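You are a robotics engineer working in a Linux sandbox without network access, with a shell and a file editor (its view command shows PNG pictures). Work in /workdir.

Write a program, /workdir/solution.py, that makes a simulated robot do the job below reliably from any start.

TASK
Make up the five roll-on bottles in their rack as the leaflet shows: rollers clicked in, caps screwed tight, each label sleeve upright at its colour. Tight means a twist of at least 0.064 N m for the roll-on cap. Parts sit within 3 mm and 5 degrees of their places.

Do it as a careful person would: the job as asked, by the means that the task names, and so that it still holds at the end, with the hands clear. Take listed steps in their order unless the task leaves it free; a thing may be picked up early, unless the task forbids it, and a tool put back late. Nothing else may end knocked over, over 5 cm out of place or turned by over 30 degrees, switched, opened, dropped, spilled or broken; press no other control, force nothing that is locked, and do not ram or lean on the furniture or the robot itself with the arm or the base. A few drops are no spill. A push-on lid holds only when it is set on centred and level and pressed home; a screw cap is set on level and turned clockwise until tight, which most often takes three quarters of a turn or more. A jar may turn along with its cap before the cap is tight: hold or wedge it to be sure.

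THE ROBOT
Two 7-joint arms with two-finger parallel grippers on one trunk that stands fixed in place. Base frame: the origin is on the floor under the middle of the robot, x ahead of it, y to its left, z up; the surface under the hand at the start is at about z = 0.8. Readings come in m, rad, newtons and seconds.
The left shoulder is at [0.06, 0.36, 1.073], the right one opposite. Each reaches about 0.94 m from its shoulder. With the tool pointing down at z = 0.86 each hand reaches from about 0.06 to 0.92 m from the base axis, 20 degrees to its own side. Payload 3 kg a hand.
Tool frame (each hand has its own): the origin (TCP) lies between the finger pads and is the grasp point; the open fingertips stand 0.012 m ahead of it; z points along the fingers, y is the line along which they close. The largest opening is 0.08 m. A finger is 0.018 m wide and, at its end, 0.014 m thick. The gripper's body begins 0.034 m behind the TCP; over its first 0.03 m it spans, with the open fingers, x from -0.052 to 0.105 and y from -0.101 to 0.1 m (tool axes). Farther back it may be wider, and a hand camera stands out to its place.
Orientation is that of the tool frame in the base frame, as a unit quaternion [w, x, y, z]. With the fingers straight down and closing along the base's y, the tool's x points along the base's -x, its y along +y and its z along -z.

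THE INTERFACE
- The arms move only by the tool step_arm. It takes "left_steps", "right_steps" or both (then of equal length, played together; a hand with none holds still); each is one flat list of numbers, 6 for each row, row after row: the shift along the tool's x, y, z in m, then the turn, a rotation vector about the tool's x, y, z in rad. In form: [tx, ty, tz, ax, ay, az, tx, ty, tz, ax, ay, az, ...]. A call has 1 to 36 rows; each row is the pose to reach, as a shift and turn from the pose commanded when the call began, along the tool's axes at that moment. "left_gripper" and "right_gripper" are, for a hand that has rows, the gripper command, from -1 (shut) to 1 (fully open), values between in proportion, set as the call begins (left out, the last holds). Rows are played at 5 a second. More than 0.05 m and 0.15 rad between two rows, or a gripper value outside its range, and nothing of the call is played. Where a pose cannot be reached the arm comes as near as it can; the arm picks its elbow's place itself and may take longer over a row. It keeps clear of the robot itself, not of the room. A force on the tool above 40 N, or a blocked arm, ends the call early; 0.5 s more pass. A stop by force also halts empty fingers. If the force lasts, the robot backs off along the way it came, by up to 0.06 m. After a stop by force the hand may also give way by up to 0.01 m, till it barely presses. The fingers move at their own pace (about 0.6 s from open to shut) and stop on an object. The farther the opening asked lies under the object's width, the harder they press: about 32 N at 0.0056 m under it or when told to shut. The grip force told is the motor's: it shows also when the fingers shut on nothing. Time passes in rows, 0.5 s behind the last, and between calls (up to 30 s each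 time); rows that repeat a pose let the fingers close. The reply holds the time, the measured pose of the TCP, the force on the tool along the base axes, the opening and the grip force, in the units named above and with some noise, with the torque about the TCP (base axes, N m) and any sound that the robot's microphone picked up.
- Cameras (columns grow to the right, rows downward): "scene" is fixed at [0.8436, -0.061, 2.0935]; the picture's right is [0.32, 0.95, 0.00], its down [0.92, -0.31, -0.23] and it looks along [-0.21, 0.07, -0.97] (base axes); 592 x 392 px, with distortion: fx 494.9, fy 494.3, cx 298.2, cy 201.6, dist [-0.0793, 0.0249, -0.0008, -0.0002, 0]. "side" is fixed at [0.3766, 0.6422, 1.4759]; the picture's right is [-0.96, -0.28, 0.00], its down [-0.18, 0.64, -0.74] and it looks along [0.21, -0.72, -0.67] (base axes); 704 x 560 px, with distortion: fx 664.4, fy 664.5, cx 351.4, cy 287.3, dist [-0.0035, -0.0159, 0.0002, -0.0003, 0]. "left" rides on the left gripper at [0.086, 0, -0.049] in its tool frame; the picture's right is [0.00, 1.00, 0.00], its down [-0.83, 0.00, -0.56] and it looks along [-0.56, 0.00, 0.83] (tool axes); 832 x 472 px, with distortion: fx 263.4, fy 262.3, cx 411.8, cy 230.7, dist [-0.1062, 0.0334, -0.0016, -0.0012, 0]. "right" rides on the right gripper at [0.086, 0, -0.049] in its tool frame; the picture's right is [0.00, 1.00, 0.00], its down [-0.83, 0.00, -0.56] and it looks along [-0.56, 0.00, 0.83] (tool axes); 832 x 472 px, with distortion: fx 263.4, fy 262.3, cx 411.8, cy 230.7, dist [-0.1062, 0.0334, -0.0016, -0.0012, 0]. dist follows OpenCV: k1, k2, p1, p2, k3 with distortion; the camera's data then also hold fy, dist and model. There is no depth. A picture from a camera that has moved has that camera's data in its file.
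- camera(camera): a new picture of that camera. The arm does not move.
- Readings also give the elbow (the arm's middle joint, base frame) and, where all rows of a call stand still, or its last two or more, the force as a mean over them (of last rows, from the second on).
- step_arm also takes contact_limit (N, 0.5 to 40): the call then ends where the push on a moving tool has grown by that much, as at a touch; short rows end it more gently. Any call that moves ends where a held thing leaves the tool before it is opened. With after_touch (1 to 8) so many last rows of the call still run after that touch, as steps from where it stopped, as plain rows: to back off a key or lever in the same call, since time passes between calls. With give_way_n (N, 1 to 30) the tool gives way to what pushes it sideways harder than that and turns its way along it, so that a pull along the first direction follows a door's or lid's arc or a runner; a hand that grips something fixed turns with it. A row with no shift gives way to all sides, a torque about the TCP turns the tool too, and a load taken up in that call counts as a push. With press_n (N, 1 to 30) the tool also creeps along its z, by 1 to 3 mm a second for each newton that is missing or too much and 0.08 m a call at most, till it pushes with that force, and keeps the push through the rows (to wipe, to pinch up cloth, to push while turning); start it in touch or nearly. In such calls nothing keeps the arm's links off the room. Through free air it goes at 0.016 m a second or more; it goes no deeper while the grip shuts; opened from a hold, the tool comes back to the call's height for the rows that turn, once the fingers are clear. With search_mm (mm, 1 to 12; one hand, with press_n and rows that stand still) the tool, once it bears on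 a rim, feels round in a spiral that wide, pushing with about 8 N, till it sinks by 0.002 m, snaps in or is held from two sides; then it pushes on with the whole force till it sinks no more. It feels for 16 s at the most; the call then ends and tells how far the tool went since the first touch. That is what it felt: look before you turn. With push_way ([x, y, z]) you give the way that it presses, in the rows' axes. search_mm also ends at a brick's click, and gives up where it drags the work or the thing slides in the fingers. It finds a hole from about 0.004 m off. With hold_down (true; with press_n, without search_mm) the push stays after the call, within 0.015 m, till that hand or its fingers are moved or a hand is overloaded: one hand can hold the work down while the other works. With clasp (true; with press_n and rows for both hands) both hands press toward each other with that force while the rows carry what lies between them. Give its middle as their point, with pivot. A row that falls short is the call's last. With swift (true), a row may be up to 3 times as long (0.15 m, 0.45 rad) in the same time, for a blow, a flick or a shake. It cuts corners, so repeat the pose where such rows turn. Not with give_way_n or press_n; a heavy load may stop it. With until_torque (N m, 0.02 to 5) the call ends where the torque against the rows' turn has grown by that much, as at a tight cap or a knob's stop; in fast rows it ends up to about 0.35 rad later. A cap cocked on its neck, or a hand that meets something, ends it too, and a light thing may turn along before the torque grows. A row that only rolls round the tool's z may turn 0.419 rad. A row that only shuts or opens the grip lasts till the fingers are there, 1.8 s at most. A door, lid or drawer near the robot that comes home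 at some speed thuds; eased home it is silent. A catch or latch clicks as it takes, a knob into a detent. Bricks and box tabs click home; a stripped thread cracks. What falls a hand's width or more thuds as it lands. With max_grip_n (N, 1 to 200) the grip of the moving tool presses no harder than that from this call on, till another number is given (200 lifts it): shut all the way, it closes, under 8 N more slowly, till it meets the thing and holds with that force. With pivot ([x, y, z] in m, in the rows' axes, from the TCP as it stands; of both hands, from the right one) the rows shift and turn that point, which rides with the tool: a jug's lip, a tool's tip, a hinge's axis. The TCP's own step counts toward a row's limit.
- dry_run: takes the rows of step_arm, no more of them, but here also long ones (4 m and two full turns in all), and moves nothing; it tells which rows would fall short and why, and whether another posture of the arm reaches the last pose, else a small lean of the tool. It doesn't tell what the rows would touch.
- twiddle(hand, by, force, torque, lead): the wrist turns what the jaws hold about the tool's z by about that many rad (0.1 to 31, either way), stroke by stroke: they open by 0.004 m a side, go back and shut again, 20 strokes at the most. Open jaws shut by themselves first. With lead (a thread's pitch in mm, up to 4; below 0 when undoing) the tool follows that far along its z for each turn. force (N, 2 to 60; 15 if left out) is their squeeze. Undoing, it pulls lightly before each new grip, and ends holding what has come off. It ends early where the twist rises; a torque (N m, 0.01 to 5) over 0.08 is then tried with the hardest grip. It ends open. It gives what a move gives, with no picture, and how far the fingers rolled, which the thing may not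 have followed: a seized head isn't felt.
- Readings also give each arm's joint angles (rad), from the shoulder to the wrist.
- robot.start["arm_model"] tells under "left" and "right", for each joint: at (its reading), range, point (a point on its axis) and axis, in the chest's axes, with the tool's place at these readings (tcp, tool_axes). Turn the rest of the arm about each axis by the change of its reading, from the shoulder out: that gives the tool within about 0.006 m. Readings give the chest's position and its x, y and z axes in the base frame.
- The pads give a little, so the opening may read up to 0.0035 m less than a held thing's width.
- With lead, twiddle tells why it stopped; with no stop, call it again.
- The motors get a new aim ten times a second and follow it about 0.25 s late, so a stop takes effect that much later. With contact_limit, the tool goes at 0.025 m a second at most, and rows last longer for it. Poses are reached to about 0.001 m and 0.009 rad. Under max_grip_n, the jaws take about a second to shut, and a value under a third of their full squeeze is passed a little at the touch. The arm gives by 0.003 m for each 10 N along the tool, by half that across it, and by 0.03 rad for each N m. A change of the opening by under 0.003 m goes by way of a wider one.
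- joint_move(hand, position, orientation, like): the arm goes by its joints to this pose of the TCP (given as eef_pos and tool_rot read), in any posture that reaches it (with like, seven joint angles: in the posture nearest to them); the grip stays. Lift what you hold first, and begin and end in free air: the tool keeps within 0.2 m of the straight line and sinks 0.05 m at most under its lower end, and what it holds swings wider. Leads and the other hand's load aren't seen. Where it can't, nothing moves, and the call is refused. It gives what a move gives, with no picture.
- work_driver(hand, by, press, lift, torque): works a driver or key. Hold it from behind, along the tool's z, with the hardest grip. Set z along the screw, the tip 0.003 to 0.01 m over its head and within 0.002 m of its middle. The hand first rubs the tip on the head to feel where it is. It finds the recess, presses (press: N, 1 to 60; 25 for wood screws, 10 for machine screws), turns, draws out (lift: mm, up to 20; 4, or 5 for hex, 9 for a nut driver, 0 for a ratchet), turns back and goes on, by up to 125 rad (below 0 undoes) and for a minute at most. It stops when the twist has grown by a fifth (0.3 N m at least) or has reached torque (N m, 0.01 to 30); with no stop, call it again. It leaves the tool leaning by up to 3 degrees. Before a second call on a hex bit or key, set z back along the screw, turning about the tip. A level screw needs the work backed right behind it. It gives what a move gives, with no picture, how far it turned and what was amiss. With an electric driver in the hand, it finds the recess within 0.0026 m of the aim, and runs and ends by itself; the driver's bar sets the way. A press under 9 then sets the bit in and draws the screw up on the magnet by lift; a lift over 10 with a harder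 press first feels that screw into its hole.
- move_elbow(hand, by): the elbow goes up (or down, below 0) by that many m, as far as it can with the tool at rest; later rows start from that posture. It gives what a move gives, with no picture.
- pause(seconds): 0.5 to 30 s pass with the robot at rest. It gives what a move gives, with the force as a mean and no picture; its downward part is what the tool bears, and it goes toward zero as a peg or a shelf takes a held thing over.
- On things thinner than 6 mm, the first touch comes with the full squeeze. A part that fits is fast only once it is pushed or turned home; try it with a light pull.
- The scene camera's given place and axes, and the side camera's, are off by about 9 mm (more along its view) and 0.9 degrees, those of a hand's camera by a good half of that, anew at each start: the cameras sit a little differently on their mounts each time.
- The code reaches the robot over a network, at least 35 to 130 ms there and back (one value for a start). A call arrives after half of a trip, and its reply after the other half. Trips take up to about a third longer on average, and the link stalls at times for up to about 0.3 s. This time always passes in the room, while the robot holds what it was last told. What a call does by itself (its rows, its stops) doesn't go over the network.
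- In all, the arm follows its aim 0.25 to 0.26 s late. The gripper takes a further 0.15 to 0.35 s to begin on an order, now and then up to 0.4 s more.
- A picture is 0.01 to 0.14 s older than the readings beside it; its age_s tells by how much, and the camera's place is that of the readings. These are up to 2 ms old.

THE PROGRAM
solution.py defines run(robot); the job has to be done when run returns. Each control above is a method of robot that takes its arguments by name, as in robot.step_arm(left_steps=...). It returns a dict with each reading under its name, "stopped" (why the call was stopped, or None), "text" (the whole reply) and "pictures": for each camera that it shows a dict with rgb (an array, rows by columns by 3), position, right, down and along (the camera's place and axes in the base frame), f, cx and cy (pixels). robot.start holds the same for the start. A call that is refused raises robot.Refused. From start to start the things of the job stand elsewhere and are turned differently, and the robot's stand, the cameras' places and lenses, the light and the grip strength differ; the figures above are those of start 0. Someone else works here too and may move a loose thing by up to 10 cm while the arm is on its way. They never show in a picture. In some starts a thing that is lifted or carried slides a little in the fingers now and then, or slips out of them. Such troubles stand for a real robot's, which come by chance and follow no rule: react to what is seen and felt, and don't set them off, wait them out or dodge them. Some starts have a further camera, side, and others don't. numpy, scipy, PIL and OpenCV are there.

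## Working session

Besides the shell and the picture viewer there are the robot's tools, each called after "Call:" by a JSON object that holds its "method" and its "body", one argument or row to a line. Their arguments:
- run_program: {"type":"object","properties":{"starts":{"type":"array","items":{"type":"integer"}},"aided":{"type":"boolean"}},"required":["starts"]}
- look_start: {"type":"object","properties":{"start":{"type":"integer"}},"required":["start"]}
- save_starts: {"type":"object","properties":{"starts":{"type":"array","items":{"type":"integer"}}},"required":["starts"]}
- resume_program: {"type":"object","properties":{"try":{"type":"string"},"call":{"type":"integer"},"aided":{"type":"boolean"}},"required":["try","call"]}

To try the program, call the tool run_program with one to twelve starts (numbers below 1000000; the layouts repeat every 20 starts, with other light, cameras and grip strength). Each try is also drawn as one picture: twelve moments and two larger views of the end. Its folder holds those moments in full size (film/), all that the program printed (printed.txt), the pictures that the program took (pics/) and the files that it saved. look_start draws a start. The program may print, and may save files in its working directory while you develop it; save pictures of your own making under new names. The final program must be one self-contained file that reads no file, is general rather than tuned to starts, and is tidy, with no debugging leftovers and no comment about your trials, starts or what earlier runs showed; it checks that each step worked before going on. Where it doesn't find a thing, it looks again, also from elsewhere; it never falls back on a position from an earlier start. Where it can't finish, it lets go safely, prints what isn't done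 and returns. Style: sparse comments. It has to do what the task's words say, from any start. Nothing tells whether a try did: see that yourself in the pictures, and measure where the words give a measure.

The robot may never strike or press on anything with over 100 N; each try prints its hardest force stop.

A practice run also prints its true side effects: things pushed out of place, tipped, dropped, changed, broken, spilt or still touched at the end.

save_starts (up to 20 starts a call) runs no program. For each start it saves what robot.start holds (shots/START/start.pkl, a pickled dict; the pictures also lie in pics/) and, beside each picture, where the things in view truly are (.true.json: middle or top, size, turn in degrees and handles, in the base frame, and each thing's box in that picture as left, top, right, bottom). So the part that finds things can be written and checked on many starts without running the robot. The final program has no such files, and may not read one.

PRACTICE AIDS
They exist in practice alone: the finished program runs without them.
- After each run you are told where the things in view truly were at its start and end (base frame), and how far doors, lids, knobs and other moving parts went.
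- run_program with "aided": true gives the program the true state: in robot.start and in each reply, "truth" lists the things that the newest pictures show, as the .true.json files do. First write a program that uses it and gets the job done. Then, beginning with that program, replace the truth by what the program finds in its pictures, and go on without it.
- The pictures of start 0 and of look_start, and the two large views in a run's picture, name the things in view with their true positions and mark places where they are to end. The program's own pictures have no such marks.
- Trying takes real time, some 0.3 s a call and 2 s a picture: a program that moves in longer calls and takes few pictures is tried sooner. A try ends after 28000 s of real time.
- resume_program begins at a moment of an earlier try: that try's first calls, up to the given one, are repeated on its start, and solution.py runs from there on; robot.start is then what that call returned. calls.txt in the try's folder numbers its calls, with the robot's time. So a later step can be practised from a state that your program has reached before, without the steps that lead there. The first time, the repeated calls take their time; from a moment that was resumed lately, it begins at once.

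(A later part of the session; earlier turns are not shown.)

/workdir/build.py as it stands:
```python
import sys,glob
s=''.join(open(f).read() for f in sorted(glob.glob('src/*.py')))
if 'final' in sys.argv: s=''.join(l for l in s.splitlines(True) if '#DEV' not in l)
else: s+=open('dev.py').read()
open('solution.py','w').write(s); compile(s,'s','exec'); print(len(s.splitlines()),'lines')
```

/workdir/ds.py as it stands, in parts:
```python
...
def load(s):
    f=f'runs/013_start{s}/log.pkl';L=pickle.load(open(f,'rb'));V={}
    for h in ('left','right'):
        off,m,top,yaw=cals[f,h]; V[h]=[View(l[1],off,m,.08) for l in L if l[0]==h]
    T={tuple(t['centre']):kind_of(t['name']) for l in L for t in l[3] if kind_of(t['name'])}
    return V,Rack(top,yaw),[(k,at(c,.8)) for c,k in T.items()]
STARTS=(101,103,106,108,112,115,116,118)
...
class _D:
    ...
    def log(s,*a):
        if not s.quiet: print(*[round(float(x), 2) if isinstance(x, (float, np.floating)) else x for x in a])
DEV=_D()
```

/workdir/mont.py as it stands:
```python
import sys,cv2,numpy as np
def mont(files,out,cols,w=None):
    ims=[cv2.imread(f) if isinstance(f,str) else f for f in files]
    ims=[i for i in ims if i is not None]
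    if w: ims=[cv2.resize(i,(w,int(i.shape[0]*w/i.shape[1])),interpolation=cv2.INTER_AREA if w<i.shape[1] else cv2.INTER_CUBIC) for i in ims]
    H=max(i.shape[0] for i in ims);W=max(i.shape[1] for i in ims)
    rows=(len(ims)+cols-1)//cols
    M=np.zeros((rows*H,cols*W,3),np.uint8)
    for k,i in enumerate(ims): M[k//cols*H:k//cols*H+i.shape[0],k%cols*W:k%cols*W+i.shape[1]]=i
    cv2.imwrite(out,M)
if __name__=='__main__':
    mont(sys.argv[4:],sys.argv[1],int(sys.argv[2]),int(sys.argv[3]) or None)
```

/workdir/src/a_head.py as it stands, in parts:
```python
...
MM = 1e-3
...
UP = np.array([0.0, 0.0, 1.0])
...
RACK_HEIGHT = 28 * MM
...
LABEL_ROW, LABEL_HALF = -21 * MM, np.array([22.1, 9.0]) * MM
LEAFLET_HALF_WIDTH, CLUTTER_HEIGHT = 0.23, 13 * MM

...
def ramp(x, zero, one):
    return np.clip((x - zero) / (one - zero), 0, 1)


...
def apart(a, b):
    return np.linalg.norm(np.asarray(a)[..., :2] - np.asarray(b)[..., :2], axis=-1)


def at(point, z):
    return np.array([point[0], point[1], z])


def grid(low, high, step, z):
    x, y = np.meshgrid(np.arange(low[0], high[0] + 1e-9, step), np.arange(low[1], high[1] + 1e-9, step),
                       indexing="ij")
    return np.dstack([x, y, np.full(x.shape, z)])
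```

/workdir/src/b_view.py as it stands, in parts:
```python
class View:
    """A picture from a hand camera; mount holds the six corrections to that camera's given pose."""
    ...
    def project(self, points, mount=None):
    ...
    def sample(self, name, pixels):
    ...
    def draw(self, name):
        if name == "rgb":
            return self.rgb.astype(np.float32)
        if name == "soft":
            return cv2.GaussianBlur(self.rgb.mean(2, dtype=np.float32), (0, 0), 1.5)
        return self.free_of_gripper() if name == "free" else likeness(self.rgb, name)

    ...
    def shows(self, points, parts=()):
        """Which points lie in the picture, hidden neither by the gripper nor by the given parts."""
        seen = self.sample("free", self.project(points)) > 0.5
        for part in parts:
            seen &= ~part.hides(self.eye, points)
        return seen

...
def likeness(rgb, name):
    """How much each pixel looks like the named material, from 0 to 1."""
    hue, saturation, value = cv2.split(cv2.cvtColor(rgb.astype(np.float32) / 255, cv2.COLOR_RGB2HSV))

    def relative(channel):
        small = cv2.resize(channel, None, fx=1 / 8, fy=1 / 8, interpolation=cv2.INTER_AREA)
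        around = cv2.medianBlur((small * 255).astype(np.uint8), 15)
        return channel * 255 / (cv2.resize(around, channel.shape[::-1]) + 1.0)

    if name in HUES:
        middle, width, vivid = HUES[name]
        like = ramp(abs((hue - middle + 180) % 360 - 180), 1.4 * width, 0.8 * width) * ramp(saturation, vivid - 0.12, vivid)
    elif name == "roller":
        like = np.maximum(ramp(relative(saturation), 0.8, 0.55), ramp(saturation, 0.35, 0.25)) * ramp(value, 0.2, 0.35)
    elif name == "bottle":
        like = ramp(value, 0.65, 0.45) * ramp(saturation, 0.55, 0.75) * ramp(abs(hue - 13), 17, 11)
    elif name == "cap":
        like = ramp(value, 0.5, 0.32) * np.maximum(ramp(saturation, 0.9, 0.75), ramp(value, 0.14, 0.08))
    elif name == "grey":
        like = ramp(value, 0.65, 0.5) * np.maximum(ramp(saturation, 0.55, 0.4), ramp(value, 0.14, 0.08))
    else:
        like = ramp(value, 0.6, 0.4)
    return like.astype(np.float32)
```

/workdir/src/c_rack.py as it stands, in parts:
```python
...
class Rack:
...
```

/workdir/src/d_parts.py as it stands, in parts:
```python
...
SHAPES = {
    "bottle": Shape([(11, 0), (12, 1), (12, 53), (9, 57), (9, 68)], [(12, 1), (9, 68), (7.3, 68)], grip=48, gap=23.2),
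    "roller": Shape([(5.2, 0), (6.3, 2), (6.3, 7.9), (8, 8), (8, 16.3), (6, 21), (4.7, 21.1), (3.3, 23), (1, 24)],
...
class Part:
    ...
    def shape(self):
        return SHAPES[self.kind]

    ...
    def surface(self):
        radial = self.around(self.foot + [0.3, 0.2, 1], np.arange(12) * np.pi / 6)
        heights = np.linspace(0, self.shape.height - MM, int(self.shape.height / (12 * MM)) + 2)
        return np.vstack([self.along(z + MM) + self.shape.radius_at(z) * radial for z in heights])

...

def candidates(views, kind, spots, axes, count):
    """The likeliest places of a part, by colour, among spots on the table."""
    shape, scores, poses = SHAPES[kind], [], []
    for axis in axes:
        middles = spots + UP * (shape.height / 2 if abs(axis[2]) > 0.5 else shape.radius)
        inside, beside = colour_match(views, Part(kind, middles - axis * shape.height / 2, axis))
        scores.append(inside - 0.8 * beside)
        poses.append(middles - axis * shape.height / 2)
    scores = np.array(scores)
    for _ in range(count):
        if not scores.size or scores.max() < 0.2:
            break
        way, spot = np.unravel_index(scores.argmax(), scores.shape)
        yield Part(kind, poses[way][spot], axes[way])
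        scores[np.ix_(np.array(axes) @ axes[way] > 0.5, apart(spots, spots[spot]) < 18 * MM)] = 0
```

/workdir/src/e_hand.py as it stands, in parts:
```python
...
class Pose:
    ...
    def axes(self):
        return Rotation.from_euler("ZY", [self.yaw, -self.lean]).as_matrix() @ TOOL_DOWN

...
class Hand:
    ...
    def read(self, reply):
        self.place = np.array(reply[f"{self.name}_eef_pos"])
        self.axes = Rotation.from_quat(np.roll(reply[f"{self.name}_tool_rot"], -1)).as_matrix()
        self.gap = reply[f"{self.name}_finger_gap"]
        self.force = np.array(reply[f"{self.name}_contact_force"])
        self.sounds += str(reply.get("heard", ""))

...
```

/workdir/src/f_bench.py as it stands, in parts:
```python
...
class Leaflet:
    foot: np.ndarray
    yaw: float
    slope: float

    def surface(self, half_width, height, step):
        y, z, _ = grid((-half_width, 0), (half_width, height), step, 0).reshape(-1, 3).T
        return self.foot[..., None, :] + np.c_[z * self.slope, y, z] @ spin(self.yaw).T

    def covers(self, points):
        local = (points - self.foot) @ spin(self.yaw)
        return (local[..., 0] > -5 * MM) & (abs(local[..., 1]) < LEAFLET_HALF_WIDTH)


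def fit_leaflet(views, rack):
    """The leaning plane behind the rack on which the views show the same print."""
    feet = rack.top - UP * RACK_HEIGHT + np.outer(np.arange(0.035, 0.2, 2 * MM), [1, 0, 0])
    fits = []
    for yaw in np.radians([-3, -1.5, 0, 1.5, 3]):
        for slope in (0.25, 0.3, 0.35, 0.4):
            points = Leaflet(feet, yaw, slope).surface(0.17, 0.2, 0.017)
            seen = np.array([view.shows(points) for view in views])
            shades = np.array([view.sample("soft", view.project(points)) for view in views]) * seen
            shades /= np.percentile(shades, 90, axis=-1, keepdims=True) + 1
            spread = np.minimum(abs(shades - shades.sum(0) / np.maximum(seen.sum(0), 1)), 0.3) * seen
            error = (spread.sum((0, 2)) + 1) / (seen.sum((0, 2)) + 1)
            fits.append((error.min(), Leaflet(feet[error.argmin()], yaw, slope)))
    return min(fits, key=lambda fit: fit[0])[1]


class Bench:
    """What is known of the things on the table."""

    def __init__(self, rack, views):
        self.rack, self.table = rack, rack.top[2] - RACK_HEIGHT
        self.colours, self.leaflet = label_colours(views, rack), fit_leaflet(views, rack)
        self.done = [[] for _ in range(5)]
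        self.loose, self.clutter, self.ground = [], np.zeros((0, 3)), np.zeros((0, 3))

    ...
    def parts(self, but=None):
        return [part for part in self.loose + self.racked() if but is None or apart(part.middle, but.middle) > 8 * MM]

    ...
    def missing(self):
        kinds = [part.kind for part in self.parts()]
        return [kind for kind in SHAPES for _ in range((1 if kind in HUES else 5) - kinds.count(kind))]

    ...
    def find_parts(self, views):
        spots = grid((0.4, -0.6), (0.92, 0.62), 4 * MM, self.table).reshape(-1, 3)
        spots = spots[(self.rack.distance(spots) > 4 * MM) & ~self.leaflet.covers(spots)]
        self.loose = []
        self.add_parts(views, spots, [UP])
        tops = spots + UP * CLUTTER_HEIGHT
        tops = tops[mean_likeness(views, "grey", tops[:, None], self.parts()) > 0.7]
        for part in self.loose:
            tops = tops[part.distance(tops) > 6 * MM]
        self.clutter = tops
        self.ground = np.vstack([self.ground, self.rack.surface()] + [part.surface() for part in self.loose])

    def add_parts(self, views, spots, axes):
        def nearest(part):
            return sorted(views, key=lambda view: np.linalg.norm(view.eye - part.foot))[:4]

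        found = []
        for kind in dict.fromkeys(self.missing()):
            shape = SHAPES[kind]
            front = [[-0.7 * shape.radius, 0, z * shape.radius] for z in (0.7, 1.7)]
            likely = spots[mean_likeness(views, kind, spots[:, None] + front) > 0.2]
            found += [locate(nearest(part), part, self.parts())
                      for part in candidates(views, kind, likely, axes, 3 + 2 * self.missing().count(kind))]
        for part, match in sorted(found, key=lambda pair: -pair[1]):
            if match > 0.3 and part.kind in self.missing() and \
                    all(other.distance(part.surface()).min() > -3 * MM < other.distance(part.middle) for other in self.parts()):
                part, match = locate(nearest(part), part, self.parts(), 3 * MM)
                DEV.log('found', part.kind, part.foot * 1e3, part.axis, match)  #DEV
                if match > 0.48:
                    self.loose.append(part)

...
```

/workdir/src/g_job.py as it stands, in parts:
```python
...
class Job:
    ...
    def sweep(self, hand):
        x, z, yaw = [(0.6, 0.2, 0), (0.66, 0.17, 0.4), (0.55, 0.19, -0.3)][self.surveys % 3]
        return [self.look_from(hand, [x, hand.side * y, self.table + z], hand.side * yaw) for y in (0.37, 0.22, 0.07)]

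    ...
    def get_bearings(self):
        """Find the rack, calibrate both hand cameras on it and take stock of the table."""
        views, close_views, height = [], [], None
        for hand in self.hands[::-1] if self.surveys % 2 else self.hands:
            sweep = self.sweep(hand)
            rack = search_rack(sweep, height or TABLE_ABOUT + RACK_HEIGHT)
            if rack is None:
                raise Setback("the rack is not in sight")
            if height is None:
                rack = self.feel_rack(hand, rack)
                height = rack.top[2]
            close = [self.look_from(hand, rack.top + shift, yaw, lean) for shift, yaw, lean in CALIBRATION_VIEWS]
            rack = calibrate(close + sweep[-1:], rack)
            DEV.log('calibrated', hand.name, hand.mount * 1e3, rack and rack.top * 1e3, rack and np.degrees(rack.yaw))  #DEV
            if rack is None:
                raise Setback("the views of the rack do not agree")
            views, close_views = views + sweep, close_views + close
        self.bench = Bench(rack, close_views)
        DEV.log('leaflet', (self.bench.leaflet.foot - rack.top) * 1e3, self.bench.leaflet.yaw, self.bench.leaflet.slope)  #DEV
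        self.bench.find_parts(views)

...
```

View /workdir/tmp/m.png

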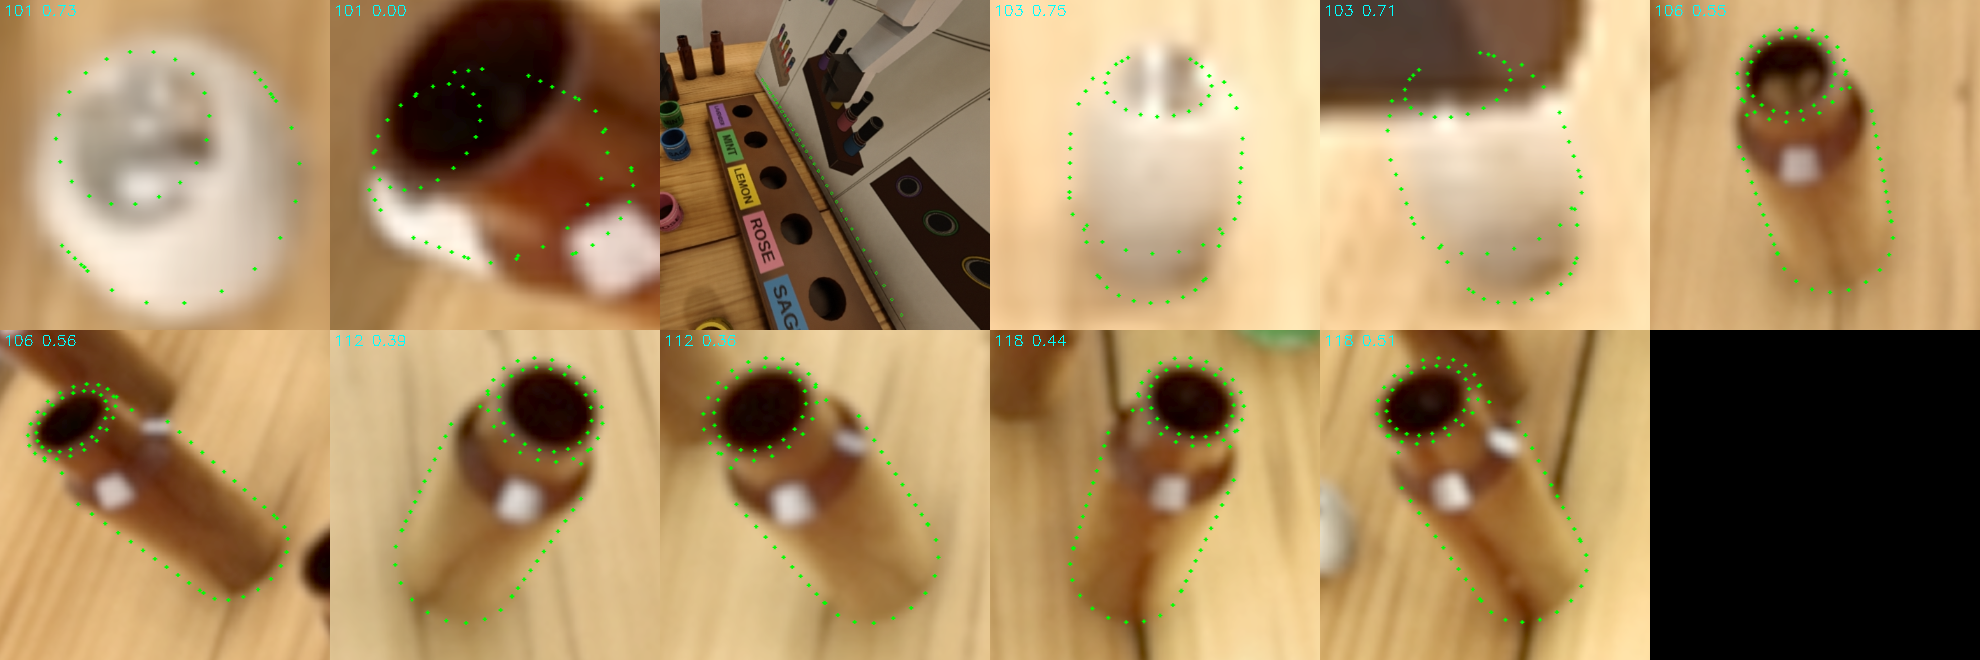

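```bash
cd /workdir && python - <<'E'
def sub(f,*pairs):
    s=open(f).read()
    for a,b in pairs:
        assert a in s,a
        s=s.replace(a,b)
    open(f,'w').write(s)
import inspect
open('ed.py','w').write('''def sub(f,*pairs):
    import glob
    f=glob.glob('/workdir/src/'+f+'_*')[0] if len(f)==1 else f
    s=open(f).read()
    for a,b in pairs:
        assert a in s,a
        s=s.replace(a,b)
    open(f,'w').write(s)
''')
sub('src/d_parts.py',("[(12, 1), (9, 68), (7.3, 68)]","[(12, 1), (12, 53), (7.3, 68)]"),
 ("def candidates(views, kind, spots, axes, count):","def candidates(views, kind, spots, axes, count, others):"),
 ("axis * shape.height / 2, axis))\n        scores","axis * shape.height / 2, axis), others)\n        scores"))
sub('src/f_bench.py',("self.missing().count(kind))]","self.missing().count(kind), self.parts())]"),
 ("spots[:, None] + front)","spots[:, None] + front, self.parts())"),
 ("front = [[-0.7 * shape.radius, 0, z * shape.radius] for z in (0.7, 1.7)]","tall = shape.height if axes[0][2] else 2 * shape.radius\n            front = [[-0.7 * shape.radius, 0, z * tall] for z in (0.3, 0.8)]"),
 ("        self.add_parts(views, spots, [UP])\n","        for _ in range(2):\n            self.add_parts(views, spots, [UP])\n"),
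 ('''            shades = np.array([view.sample("soft", view.project(points)) for view in views]) * seen
            shades /= np.percentile(shades, 90, axis=-1, keepdims=True) + 1
            spread = np.minimum(abs(shades - shades.sum(0) / np.maximum(seen.sum(0), 1)), 0.3) * seen
            error = (spread.sum((0, 2)) + 1) / (seen.sum((0, 2)) + 1)
            fits.append((error.min(), Leaflet(feet[error.argmin()], yaw, slope)))
    return min(''','''            detail = np.array([view.sample("detail", view.project(points)) for view in views]) * seen
            energy = (detail ** 2).sum(0)
            match = (detail.sum(0) ** 2 - energy).sum(1) / ((energy * (seen.sum(0) - 1)).sum(1) + 1e-6)
            fits.append((match.max(), Leaflet(feet[match.argmax()], yaw, slope)))
    DEV.log('leaflet match', max(f[0] for f in fits))  #DEV
    return max('''),("(0.25, 0.3, 0.35, 0.4)","np.arange(0.1, 0.42, 0.035)"),("surface(0.17, 0.2, 0.017)","surface(0.17, 0.2, 0.013)"))
sub('src/b_view.py',('''        if name == "soft":
            return cv2.GaussianBlur(self.rgb.mean(2, dtype=np.float32), (0, 0), 1.5)
''','''        if name == "detail":
            shade = np.log(self.rgb.mean(2, dtype=np.float32) + 20)
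            return cv2.GaussianBlur(shade, (0, 0), 1.5) - cv2.GaussianBlur(shade, (0, 0), 8)
'''),('like = ramp(value, 0.65, 0.45) * ramp(saturation, 0.55, 0.75) * ramp(abs(hue - 13), 17, 11)','like = ramp(value, 0.7, 0.5) * ramp(saturation, 0.55, 0.72) * ramp(abs(hue - 13), 20, 13)'),
('ramp(relative(saturation), 0.8, 0.55), ramp(saturation, 0.35, 0.25))','ramp(relative(saturation), 0.8, 0.55), ramp(saturation, 0.35, 0.25))'))
E
python - <<'E'
exec(open('/workdir/ds.py').read())
for s in STARTS:
    V,rack,T=load(s);t=time.time();M=[];DEV.log=lambda *a:M.append((a[-1],a[1]))
    b=Bench(rack,V['left'][3:7]+V['right'][3:7]);t1=time.time()
    b.find_parts(V['left'][:3]+V['right'][:3]);t2=time.time()
    print(s,np.array([(b.leaflet.foot-rack.top)[0]*1e3,b.leaflet.yaw,b.leaflet.slope,M[0][0]]),b.missing(),[k for k,f in T if min([9]+[apart(p.foot,f) for p in b.loose if p.kind==k])>.002],'%.1f %.1f'%(t1-t,t2-t1),['%.2f %s'%m for m in sorted(M[1:])[:4]])
E
```

```text
101 [73.    0.    0.31  0.91] [] [] 1.4 8.2 ['0.31 roller', '0.50 bottle', '0.55 bottle', '0.58 bottle']
103 [67.   -0.03  0.21  0.83] ['roller'] [] 1.5 7.7 ['0.30 roller', '0.45 roller', '0.45 roller', '0.47 roller']
106 [75.    0.    0.35  0.87] ['bottle'] ['bottle'] 1.4 7.3 ['0.45 bottle', '0.45 bottle', '0.45 bottle', '0.51 bottle']
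108 [49.   -0.03  0.42  0.89] [] [] 1.2 5.2 ['0.54 bottle', '0.55 bottle', '0.56 bottle', '0.63 roller']
112 [53.    0.03  0.42  0.87] [] [] 1.2 5.9 ['0.49 bottle', '0.51 bottle', '0.60 bottle', '0.61 bottle']
115 [63.    0.    0.31  0.87] [] [] 1.6 6.4 ['0.56 bottle', '0.59 bottle', '0.61 bottle', '0.64 bottle']
116 [59.   -0.03  0.38  0.87] [] [] 1.5 6.5 ['0.52 bottle', '0.54 bottle', '0.57 bottle', '0.58 bottle']
118 [57.    0.03  0.42  0.9 ] [] [] 2.0 5.8 ['0.49 bottle', '0.52 bottle', '0.58 bottle', '0.59 roller']
```

```bash
cd /workdir && python - <<'E'
exec(open('/workdir/ds.py').read())
for s in (103,108,101):
    V,rack,T=load(s);views=V['left'][1:7]+V['right'][1:7]
    for y0 in (-.12,0,.12):
      out=[]
      for z in np.arange(.015,.28,.025):
        d=np.arange(.03,.22,.001);U=grid((y0-.06,z-.012),(y0+.06,z+.012),.002,0).reshape(-1,3)
        P=at(rack.top,.8)+np.c_[(U[:,1]-z)*.3,U[:,0],U[:,1]]+d[:,None,None]*[1,0,0]
        seen=np.array([v.shows(P) for v in views]);D=np.array([v.sample('detail',v.project(P)) for v in views])*seen
        e=(D**2).sum(0);m=(D.sum(0)**2-e).sum(1)/((e*(seen.sum(0)-1)).sum(1)+1e-6);out.append('%d(%.1f)'%(d[m.argmax()]*1e3,m.max()))
      print(s,y0,*out)
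E
```

```text
103 -0.12 90(0.7) 72(0.9) 79(0.8) 89(0.9) 99(0.7) 107(0.8) 117(1.0) 125(1.0) 30(0.0) 30(0.0) 30(0.0)
103 0 68(0.7) 72(0.9) 81(0.8) 90(0.9) 100(0.6) 123(0.7) 117(1.0) 125(1.0) 30(0.0) 30(0.0) 30(0.0)
103 0.12 71(0.6) 75(0.8) 83(0.8) 92(0.8) 100(0.9) 109(1.0) 119(1.0) 126(1.0) 30(0.0) 30(0.0) 30(0.0)
108 -0.12 59(0.7) 65(0.8) 74(0.8) 82(0.9) 92(0.7) 100(0.9) 110(1.0) 118(1.0) 63(1.0) 30(0.0) 30(0.0)
108 0 61(0.8) 66(0.9) 76(0.9) 85(0.9) 95(0.8) 101(0.7) 111(1.0) 118(1.0) 51(0.0) 30(0.0) 30(0.0)
108 0.12 62(0.8) 69(0.7) 78(0.8) 87(0.7) 96(0.7) 104(1.0) 114(1.0) 122(1.0) 67(0.0) 30(0.0) 30(0.0)
101 -0.12 106(0.7) 88(0.8) 93(0.8) 106(0.9) 117(0.9) 122(1.0) 132(1.0) 52(0.4) 30(0.0) 30(0.0) 30(0.0)
101 0 80(0.9) 86(0.9) 96(0.9) 104(0.9) 114(0.7) 122(0.7) 139(1.0) 92(0.6) 30(0.0) 30(0.0) 30(0.0)
101 0.12 75(0.7) 87(0.7) 95(0.8) 104(0.8) 113(0.8) 121(0.9) 131(0.9) 55(0.4) 30(0.0) 30(0.0) 30(0.0)
```

```bash
cd /workdir && python - <<'E'
from ed import sub
s=open('src/f_bench.py').read()
i=s.index('def fit_leaflet');j=s.index('class Bench')
s=s[:i]+'''def fit_leaflet(views, rack):
    """The leaning plane behind the rack on which the views show the same print."""
    feet = rack.top - UP * RACK_HEIGHT + np.outer(np.arange(0.035, 0.2, 1.5 * MM), [1, 0, 0])
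    fits = []
    for yaw in np.radians(np.arange(-4, 5)):
        points = Leaflet(feet, yaw).surface(0.17, 0.2, 0.008)
        seen = np.array([view.shows(points) for view in views])
        detail = np.array([view.sample("detail", view.project(points)) for view in views]) * seen
        energy = (detail ** 2).sum(0)
        match = (detail.sum(0) ** 2 - energy).sum(1) / ((energy * (seen.sum(0) - 1)).sum(1) + 1e-6)
        fits.append((match.max(), Leaflet(feet[match.argmax()], yaw)))
    return max(fits, key=lambda fit: fit[0])[1]


'''+s[j:]
open('src/f_bench.py','w').write(s)
sub('f',("    slope: float\n",""),("z * self.slope","z * LEAFLET_SLOPE"),("match > 0.48","match > 0.44"))
sub('a',("LEAFLET_HALF_WIDTH, CLUTTER_HEIGHT = 0.23, 13 * MM","LEAFLET_HALF_WIDTH, LEAFLET_SLOPE, CLUTTER_HEIGHT = 0.23, 0.35, 13 * MM"))
sub('g',(", self.bench.leaflet.slope)",")"),("(0.6, 0.2, 0), (0.66, 0.17, 0.4), (0.55, 0.19, -0.3)","(0.57, 0.19, 0), (0.65, 0.17, 0.4), (0.53, 0.15, -0.3)"))
E
python build.py
```

```text
1168 lines
```

Call:
{"method": "run_program", "body": {
  "starts": [0,103],
  "aided": true
}}

```text
start 0: the program crashed; ended at 42 s after 20 calls; force stops 0; side effects: none; picture: runs/015_start0/film.png
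truly, at the start (base frame, m): bottle rack middle [0.71, 0.001, 0.814], turned -95.0 degrees; roll-on bottle middle [0.606, 0.111, 0.834], turned 7.0 degrees; purple label sleeve middle [0.614, -0.076, 0.813], turned -91.0 degrees; roll-on bottle middle [0.572, 0.317, 0.834], turned -3.0 degrees; green label sleeve middle [0.546, 0.143, 0.813], turned 60.0 degrees; roll-on bottle middle [0.697, 0.177, 0.834], turned -48.0 degrees; yellow label sleeve middle [0.618, -0.152, 0.813], turned -88.0 degrees; roll-on bottle middle [0.626, 0.267, 0.834], turned -54.0 degrees; pink label sleeve middle [0.618, -0.014, 0.813], turned -83.0 degrees; roll-on bottle middle [0.694, 0.32, 0.834], turned 174.0 degrees; blue label sleeve middle [0.625, 0.058, 0.813], turned -81.0 degrees; roller insert middle [0.521, 0.013, 0.812], turned -92.0 degrees; roll-on cap middle [0.545, -0.134, 0.816], turned -62.0 degrees; roller insert middle [0.671, 0.233, 0.812], turned -124.0 degrees; roll-on cap middle [0.514, -0.233, 0.816], turned 37.0 degrees; roller insert middle [0.652, 0.174, 0.812], turned -43.0 degrees
truly, at the end (base frame, m): bottle rack middle [0.739, -0.025, 0.814], turned -97.0 degrees; roll-on bottle middle [0.606, 0.111, 0.834], turned 7.0 degrees; purple label sleeve middle [0.614, -0.076, 0.813], turned -91.0 degrees; roll-on bottle middle [0.572, 0.317, 0.834], turned -3.0 degrees; green label sleeve middle [0.546, 0.143, 0.813], turned 60.0 degrees; roll-on bottle middle [0.697, 0.177, 0.834], turned -48.0 degrees; yellow label sleeve middle [0.618, -0.152, 0.813], turned -88.0 degrees; roll-on bottle middle [0.626, 0.267, 0.834], turned -54.0 degrees; pink label sleeve middle [0.618, -0.014, 0.813], turned -83.0 degrees; roll-on bottle middle [0.694, 0.32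, 0.834], turned 174.0 degrees; blue label sleeve middle [0.625, 0.058, 0.813], turned -81.0 degrees; roller insert middle [0.521, 0.013, 0.812], turned -92.0 degrees; roll-on cap middle [0.545, -0.134, 0.816], turned -62.0 degrees; roller insert middle [0.671, 0.233, 0.812], turned -124.0 degrees; roll-on cap middle [0.514, -0.233, 0.816], turned 37.0 degrees; roller insert middle [0.652, 0.174, 0.812], turned -43.0 degrees
Traceback (most recent call last):
  File "solution.py", line 1137, in run
    Job(robot).work()
    ~~~~~~~~~~~~~~~^^
  File "solution.py", line 1124, in work
    self.get_bearings()
    ~~~~~~~~~~~~~~~~~^^
  File "solution.py", line 868, in get_bearings
    raise Setback("the views of the rack do not agree")
<run_path>.Setback: the views of the rack do not agree

start 103: the program crashed; ended at 943 s after 584 calls; force stops 0; side effects: none; picture: runs/015_start103/film.png
truly, at the start (base frame, m): bottle rack middle [0.788, 0.086, 0.814], turned -88.0 degrees; roll-on bottle middle [0.598, 0.259, 0.834], turned -90.0 degrees; purple label sleeve middle [0.663, 0.035, 0.813], turned -85.0 degrees; roll-on bottle middle [0.657, 0.331, 0.834], turned 135.0 degrees; green label sleeve middle [0.703, 0.222, 0.813], turned -111.0 degrees; roll-on bottle middle [0.738, 0.339, 0.834], turned 154.0 degrees; yellow label sleeve middle [0.717, -0.021, 0.813], turned 95.0 degrees; roll-on bottle middle [0.703, 0.28, 0.834], turned -88.0 degrees; pink label sleeve middle [0.691, 0.084, 0.813], turned -105.0 degrees; roll-on bottle middle [0.791, 0.342, 0.834], turned 125.0 degrees; blue label sleeve middle [0.707, 0.166, 0.813], turned 134.0 degrees; roller insert middle [0.652, 0.146, 0.812], turned -130.0 degrees; roll-on cap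 middle [0.576, -0.067, 0.816], turned -122.0 degrees; roller insert middle [0.696, -0.069, 0.812], turned -27.0 degrees; roll-on cap middle [0.709, -0.29, 0.816], turned -40.0 degrees; roller insert middle [0.653, -0.211, 0.812], turned -155.0 degrees
truly, at the end (base frame, m): bottle rack middle [0.763, 0.072, 0.814], turned -89.0 degrees; roll-on bottle middle [0.773, -0.028, 0.842], turned 89.0 degrees; purple label sleeve middle [0.663, 0.035, 0.813], turned -85.0 degrees; roll-on bottle middle [0.769, 0.172, 0.842], turned -52.0 degrees; green label sleeve middle [0.703, 0.222, 0.813], turned -111.0 degrees; roll-on bottle middle [0.771, 0.072, 0.842], turned -163.0 degrees; yellow label sleeve middle [0.645, -0.062, 0.813], turned 95.0 degrees; roll-on bottle middle [0.77, 0.122, 0.842], turned -133.0 degrees; pink label sleeve middle [0.691, 0.084, 0.813], turned -105.0 degrees; roll-on bottle middle [0.772, 0.022, 0.842], turned 83.0 degrees; blue label sleeve middle [0.707, 0.166, 0.813], turned 134.0 degrees; roller insert middle [0.77, 0.122, 0.88], turned -133.0 degrees; roll-on cap middle [0.769, 0.172, 0.881], turned 55.0 degrees; roller insert middle [0.771, 0.072, 0.88], turned -9.0 degrees; roll-on cap middle [0.773, -0.028, 0.881], turned 102.0 degrees; roller insert middle [0.772, 0.022, 0.88], turned -149.0 degrees
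Traceback (most recent call last):
  File "solution.py", line 1137, in run
    Job(robot).work()
    ~~~~~~~~~~~~~~~^^
  File "solution.py", line 1131, in work
    self.advance(step)
    ~~~~~~~~~~~~^^^^^^
  File "solution.py", line 1119, in advance
    self.install(hand, part, step, hole)
    ~~~~~~~~~~~~^^^^^^^^^^^^^^^^^^^^^^^^
  File "solution.py", line 1056, in install
    self.pick(hand, part)
    ~~~~~~~~~^^^^^^^^^^^^
  File "solution.py", line 912, in pick
    self.sight(hand, part)
    ~~~~~~~~~~^^^^^^^^^^^^
  File "solution.py", line 901, in sight
    raise Setback(f"the {part.kind} part is not where it was seen")
<run_path>.Setback: the cap part is not where it was seen
```

```bash
cd /workdir; cut -c1-170 runs/015_start0/out.txt | tail -12; grep '^#' runs/015_start103/out.txt | grep -v "found\|sight\| load\| rack \[" | cut -c1-110 | sed 's/  */ /g'; tail -3 runs/015_start103/out.txt; ls runs/015_start103 runs/015_start103/pics | head -20; head -3 runs/015_start103/calls.txt | cut -c1-200
```

```text
   4 t7 l [570.5 219.9 990.5] -0.00 -0.00 F [-0.1  0.8  0.7] T -0.03 g80.0
   6 t9 l [569.7  69.1 988.7] -0.00 -0.00 F [ 0.4 -0.4  0.2] T 0.04 g80.0
   8 t21 l [722.5  88.2 865.7] -0.00 -0.00 F [-0.3 -0.1  0.1] T 0.01 g0.1 MOVED bottle rack[0.739, -0.025, 0.814] y-97 t0
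   9 t24 l [721.5  90.2 840.3] -0.00 0.01 F [0.4 0.7 0.3] T 0.0 g0.1 conta=3.0 stopped in row 11 (left hand): CONTACT
   10 t25 l [721.1  90.5 900.2] -0.00 0.01 F [-0.2  0.4 -0.3] T 0.02 g0.1
#10 p2 rack height 828.3
   11 t28 l [673.5  70.1 927.7] 1.11 -0.00 F [ 0.4 -0.3 -0.8] T 0.03 g79.8
   13 t32 l [671.7  50.7 928.8] -0.60 -0.01 F [-0.1  0.4  0.3] T 0.0 g79.8
   15 t35 l [652.2   0.8 948.9] -0.00 -0.35 F [ 0.2 -0.3 -0.2] T -0.04 g79.8
   17 t38 l [672.6 -70.6 928. ] -1.10 -0.00 F [0.1 0.4 0.3] T -0.01 g79.8
   19 t42 l [682.9 -59.3 918.2] 0.30 -0.00 F [ 0.6 -0.4 -0.3] T 0.02 g79.8
#20 p7 calibrated left [ 23.87 -26.2   -7.32 -53.94   6.91 -13.42] None None
#10 p2 rack height 828.2
#20 p7 calibrated left [ 1.91 -1.7 6.34 -1.97 -1.99 -2.12] [788.27 85.3 828.2 ] -88.77
#37 p15 calibrated right [ 8.5 0.37 5.79 1.24 -4.15 9.47] [788.33 85.25 828.2 ] -88.75
#37 p15 leaflet [ 57.5 0. -28. ] -0.02
#50 p21 PULL [-26. -12. 0.]
#50 p21 RELAY right yellow [717.26 -20.51 800.2 ] [644.17 -62.41 800.2 ]
#66 p24 held yellow [-0.28 -0.33 0. ] 0.81 28.3
#84 p26 INSTALL left bottle 0 [657.37 331.31 800.2 ]
#94 p29 held bottle [-0.44 -0.38 0. ] 0.51 22.9
#97 p29 short 0.2
#100 p30 seated bottle 0 [ 0. 0. -0.66] 0.54 0.88
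#100 p30 INSTALL left bottle 1 [703.07 280.14 800.2 ]
#115 p33 held bottle [ 0.29 -0.28 -0. ] 0.54 22.8
#122 p33 short 0.1
#125 p34 seated bottle 1 [0. 0. 0.75] 0.46 0.76
#125 p34 INSTALL left bottle 2 [737.74 339.39 800.2 ]
#140 p37 held bottle [-1.27 -0.15 -0. ] 0.7 22.8
#147 p37 short 0.2
#150 p38 seated bottle 2 [0. 0. 1.28] 0.35 0.84
#150 p38 INSTALL left bottle 3 [790.37 341.44 800.2 ]
#160 p41 held bottle [-0.54 -0.08 -0. ] 0.68 22.8
#167 p41 short 0.1
#170 p42 seated bottle 3 [0. 0. 0.61] 0.4 0.79
#170 p42 INSTALL right bottle 4 [598.3 259.24 800.2 ]
#181 p45 held bottle [-0.77 -0.21 0.16] 0.62 23.0
#188 p45 short -0.1
#191 p46 seated bottle 4 [0. 0. 0.47] 0.43 0.82
#191 p46 INSTALL right roller 4 [ 834.01 -228.02 800.2 ]
#205 p49 held roller [-0.88 -0.3 -0. ] 0.69 14.8
#212 p49 short 0.1
#216 p49 click 0.2 snap
#219 p50 seated roller 4 [0. 0. 0.11] 0.56 0.83
#219 p50 INSTALL left roller 0 [647.3 -5.8 800.2]
#230 p53 held roller [-0.87 -0.16 -0. ] 0.65 14.5
#237 p53 short -0.6
#241 p53 click 0.3 snap
#244 p54 seated roller 0 [ 0. 0. -0.22] 0.61 0.8
#244 p54 INSTALL left roller 1 [651.67 145.97 800.2 ]
#257 p57 held roller [-0.64 -0.53 0. ] 0.63 14.5
#264 p57 short 0.4
#268 p57 click 0.2 snap
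#271 p58 seated roller 1 [ 0. 0. -0.8] 0.54 0.88
#271 p58 INSTALL left roller 2 [696.14 -68.95 800.2 ]
#282 p61 held roller [-0.99 -0.11 0. ] 0.54 14.8
#289 p61 short -0.3
#293 p61 click 0.2 snap
#296 p62 seated roller 2 [ 0. 0. -0.36] 0.63 0.87
#296 p62 INSTALL left roller 3 [ 653.37 -210.83 800.2 ]
#313 p65 held roller [-0.14 -0.51 0.03] 0.52 14.6
#318 p65 short -0.4
#322 p65 click 0.1 snappopsnap
#325 p66 seated roller 3 [0. 0. 0.02] 0.61 0.77
#325 p66 INSTALL right cap 4 [ 709.12 -290.45 800.2 ]
#337 p69 held cap [ 0.17 -0.18 -0. ] 0.68 22.6
#344 p69 short -0.6
#344 p69 yaws 1.5 -1.3
#346 p69 stroke 1.29 [772. -28.8 892.4] None
#353 p69 stroke 4.09 [772.1 -28.8 891.7] None
#362 p69 stroke 6.88 [771.8 -28.2 890.1] None
#372 p69 stroke 9.68 [771.9 -27.7 888.4] None
#380 p69 stroke 12.46 [771.8 -28.1 886.9] None
#390 p69 stroke 12.85 [773.2 -26.8 887. ] stopped in row 8 (right hand): the torque grew by the amount asked; 
#393 p70 seated cap 4 [0. 0. 1.28] 0.9 0.92
#393 p70 INSTALL left cap 0 [576.05 -66.78 800.2 ]
#407 p73 held cap [-0.54 -0.21 0. ] 0.62 22.9
#414 p73 short -0.7
#414 p73 yaws 1.5 -1.5
#416 p73 stroke 1.51 [768.2 172.4 892.8] None
#422 p73 stroke 4.5 [768.2 172.4 891.5] None
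#433 p73 stroke 7.49 [768.4 171.8 890.1] None
#439 p73 stroke 10.49 [768.6 171.7 889.7] None
#445 p73 stroke 13.06 [769.4 170.9 888.5] stopped in row 19 (left hand): the torque grew by the amount asked; 
#448 p74 seated cap 0 [0. 0. 0.38] 0.29 0.84
#448 p74 INSTALL left cap 1 [ 706.85 -126.14 800.2 ]
#460 p77 held cap [ 0.18 0.15 -0.03] 0.58 23.0
#463 p77 short -0.8
#463 p77 yaws 0 0
#581 p78 seated cap 1 [ 0. 0. -3.09] 0.41 0.85
#581 p78 INSTALL left cap 2 [883.86 522.54 800.2 ]
   582 t939 l [770.1 120.2 941.9] 0.01 -0.00 F [-0.7  0.   0. ] T -0.02 g31.3 ttle[   0    2 -100] y-133 t0 sert[  0   2 -62] y-133 t0
   583 t943 l [884.9 523.7 905.8] -0.01 0.40 F [ 0.   0.2 -0.9] T 0.01 g31.3
#584 p79 sight cap [894.5 527.9 800.2] [10.64  5.35  0.  ] 0.41
runs/015_start103:
calls.txt
film
film.png
log.pkl
out.txt
pics
printed.txt
solution.py

runs/015_start103/pics:
000_left.json
000_left.png
000_right.json
000_right.png
000_scene.json
000_scene.png
000_side.json
000_side.png
003_left.json
1 2.4 s step_arm
2 4.9 s step_arm
3 5.0 s camera
```

View /workdir/runs/015_start103/film.png

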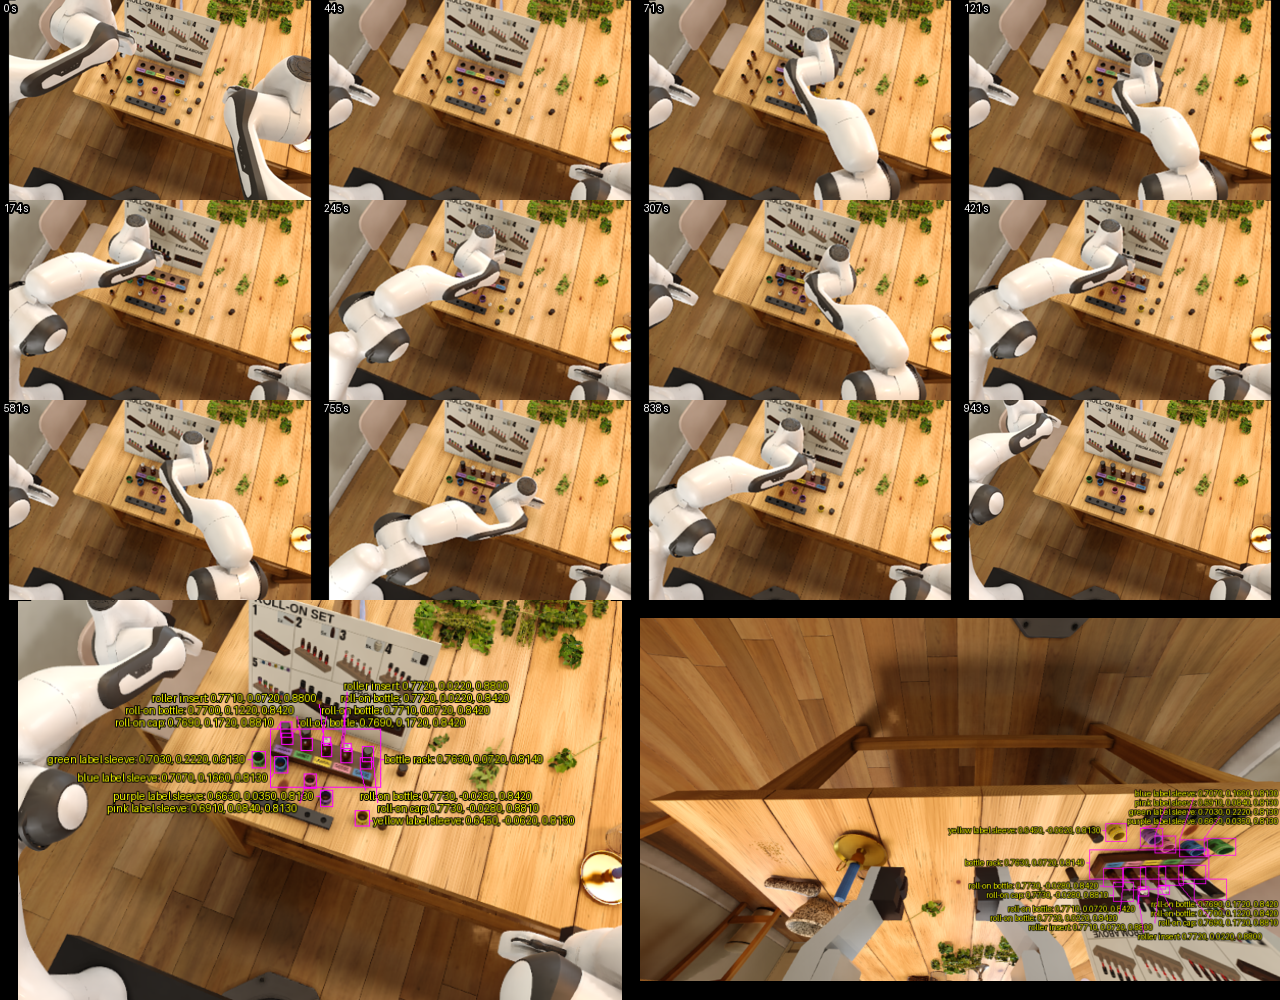

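```bash
cd /workdir && cat >> ds.py <<'E'
def runlog(run):
    d=glob.glob(f'runs/{run}')[0];f=open(d+'/log.pkl','rb');P=[];S=[]
    files=[x for x in sorted(glob.glob(d+'/pics/*.png'),key=lambda x:int(x.split('/')[-1].split('_')[0])) if '/000_' not in x]
    while True:
        try: r=pickle.load(f)
        except EOFError: break
        if r[0]=='pic':
            _,n,h,pic,off,m,gap,pl,ax,load=r
            if len(P)>=len(files): continue
            v=View({**pic,'rgb':cv2.imread(files[len(P)])[...,::-1]},off,m,gap);v.n=n;v.hand=h;v.place=pl;v.axes=ax;v.load=load and Part(**load)
            v.held=load and Part(v.load.kind,pl+ax@v.load.foot,ax@v.load.axis);P.append(v)
        else: S.append(r[1:])
    for v in P: v.mount=[u for u in P if u.hand==v.hand][-1].mount
    return P,S
def bench_of(s):
    b=Bench.__new__(Bench);b.rack=Rack(**s['rack']);b.leaflet=Leaflet(**s['leaflet']);b.loose=[Part(**p) for p in s['loose']]
    for k in('table','colours','done','clutter','ground'): setattr(b,k,s[k])
    return b
def up(v): return cv2.rotate(v.rgb[...,::-1].copy(),cv2.ROTATE_180)
E
grep found runs/015_start103/out.txt | awk '{print $1,$4,$5,$6,$7,$NF}' | tr '\n' ';' | sed 's/\.[0-9]* / /g'; ls runs/015_start103/pics/*.png | wc -l; python - <<'E'
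exec(open('/workdir/ds.py').read())
P,S=runlog('015_start103');print(len(P))
mont([up(P[i]) for i in (8,9,16,17,19,20)],'tmp/m.png',2,700)
E
```

```text
#37 cap [ 646 -102 0.92;#37 cap [ 709 -290 0.89;#37 cap [ 793 -116 0.89;#37 cap [ 706 -126 0.89;#37 cap [575 -66 800 0.87;#37 blue [706 165 800 0.83;#37 roller [647 -6 800 0.8;#37 yellow [717 -20 800 0.8;#37 roller [651 145 800 0.79;#37 purple [662 34 800 0.79;#37 pink [690 83 800 0.79;#37 roller [695 -69 800 0.75;#37 green [702 221 800 0.77;#37 roller [ 653 -210 0.75;#37 bottle [703 280 800 0.64;#37 bottle [790 341 800 0.63;#37 bottle [657 331 800 0.57;#37 bottle [598 259 800 0.53;#37 bottle [738 339 800 0.56;#50 cap [ 709 -290 0.9;#50 cap [ 793 -116 0.89;#50 blue [706 165 800 0.87;#50 pink [691 84 800 0.85;#50 cap [ 706 -126 0.85;#50 purple [662 34 800 0.83;#50 yellow [717 -20 800 0.82;#50 roller [696 -68 800 0.78;#50 roller [647 -5 800.2] 0.77;#50 green [702 222 800 0.76;#50 cap [576 -66 800 0.73;#50 roller [ 653 -210 0.74;#50 roller [651 145 800 0.7;#50 roller [ 834 -228 0.69;#50 cap [883 522 800 0.56;#50 bottle [657 331 800 0.52;#50 bottle [790 341 800 0.51;#50 bottle [598 259 800 0.5;#50 bottle [737 339 800 0.5;#50 bottle [703 280 800 0.49;84
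80
```

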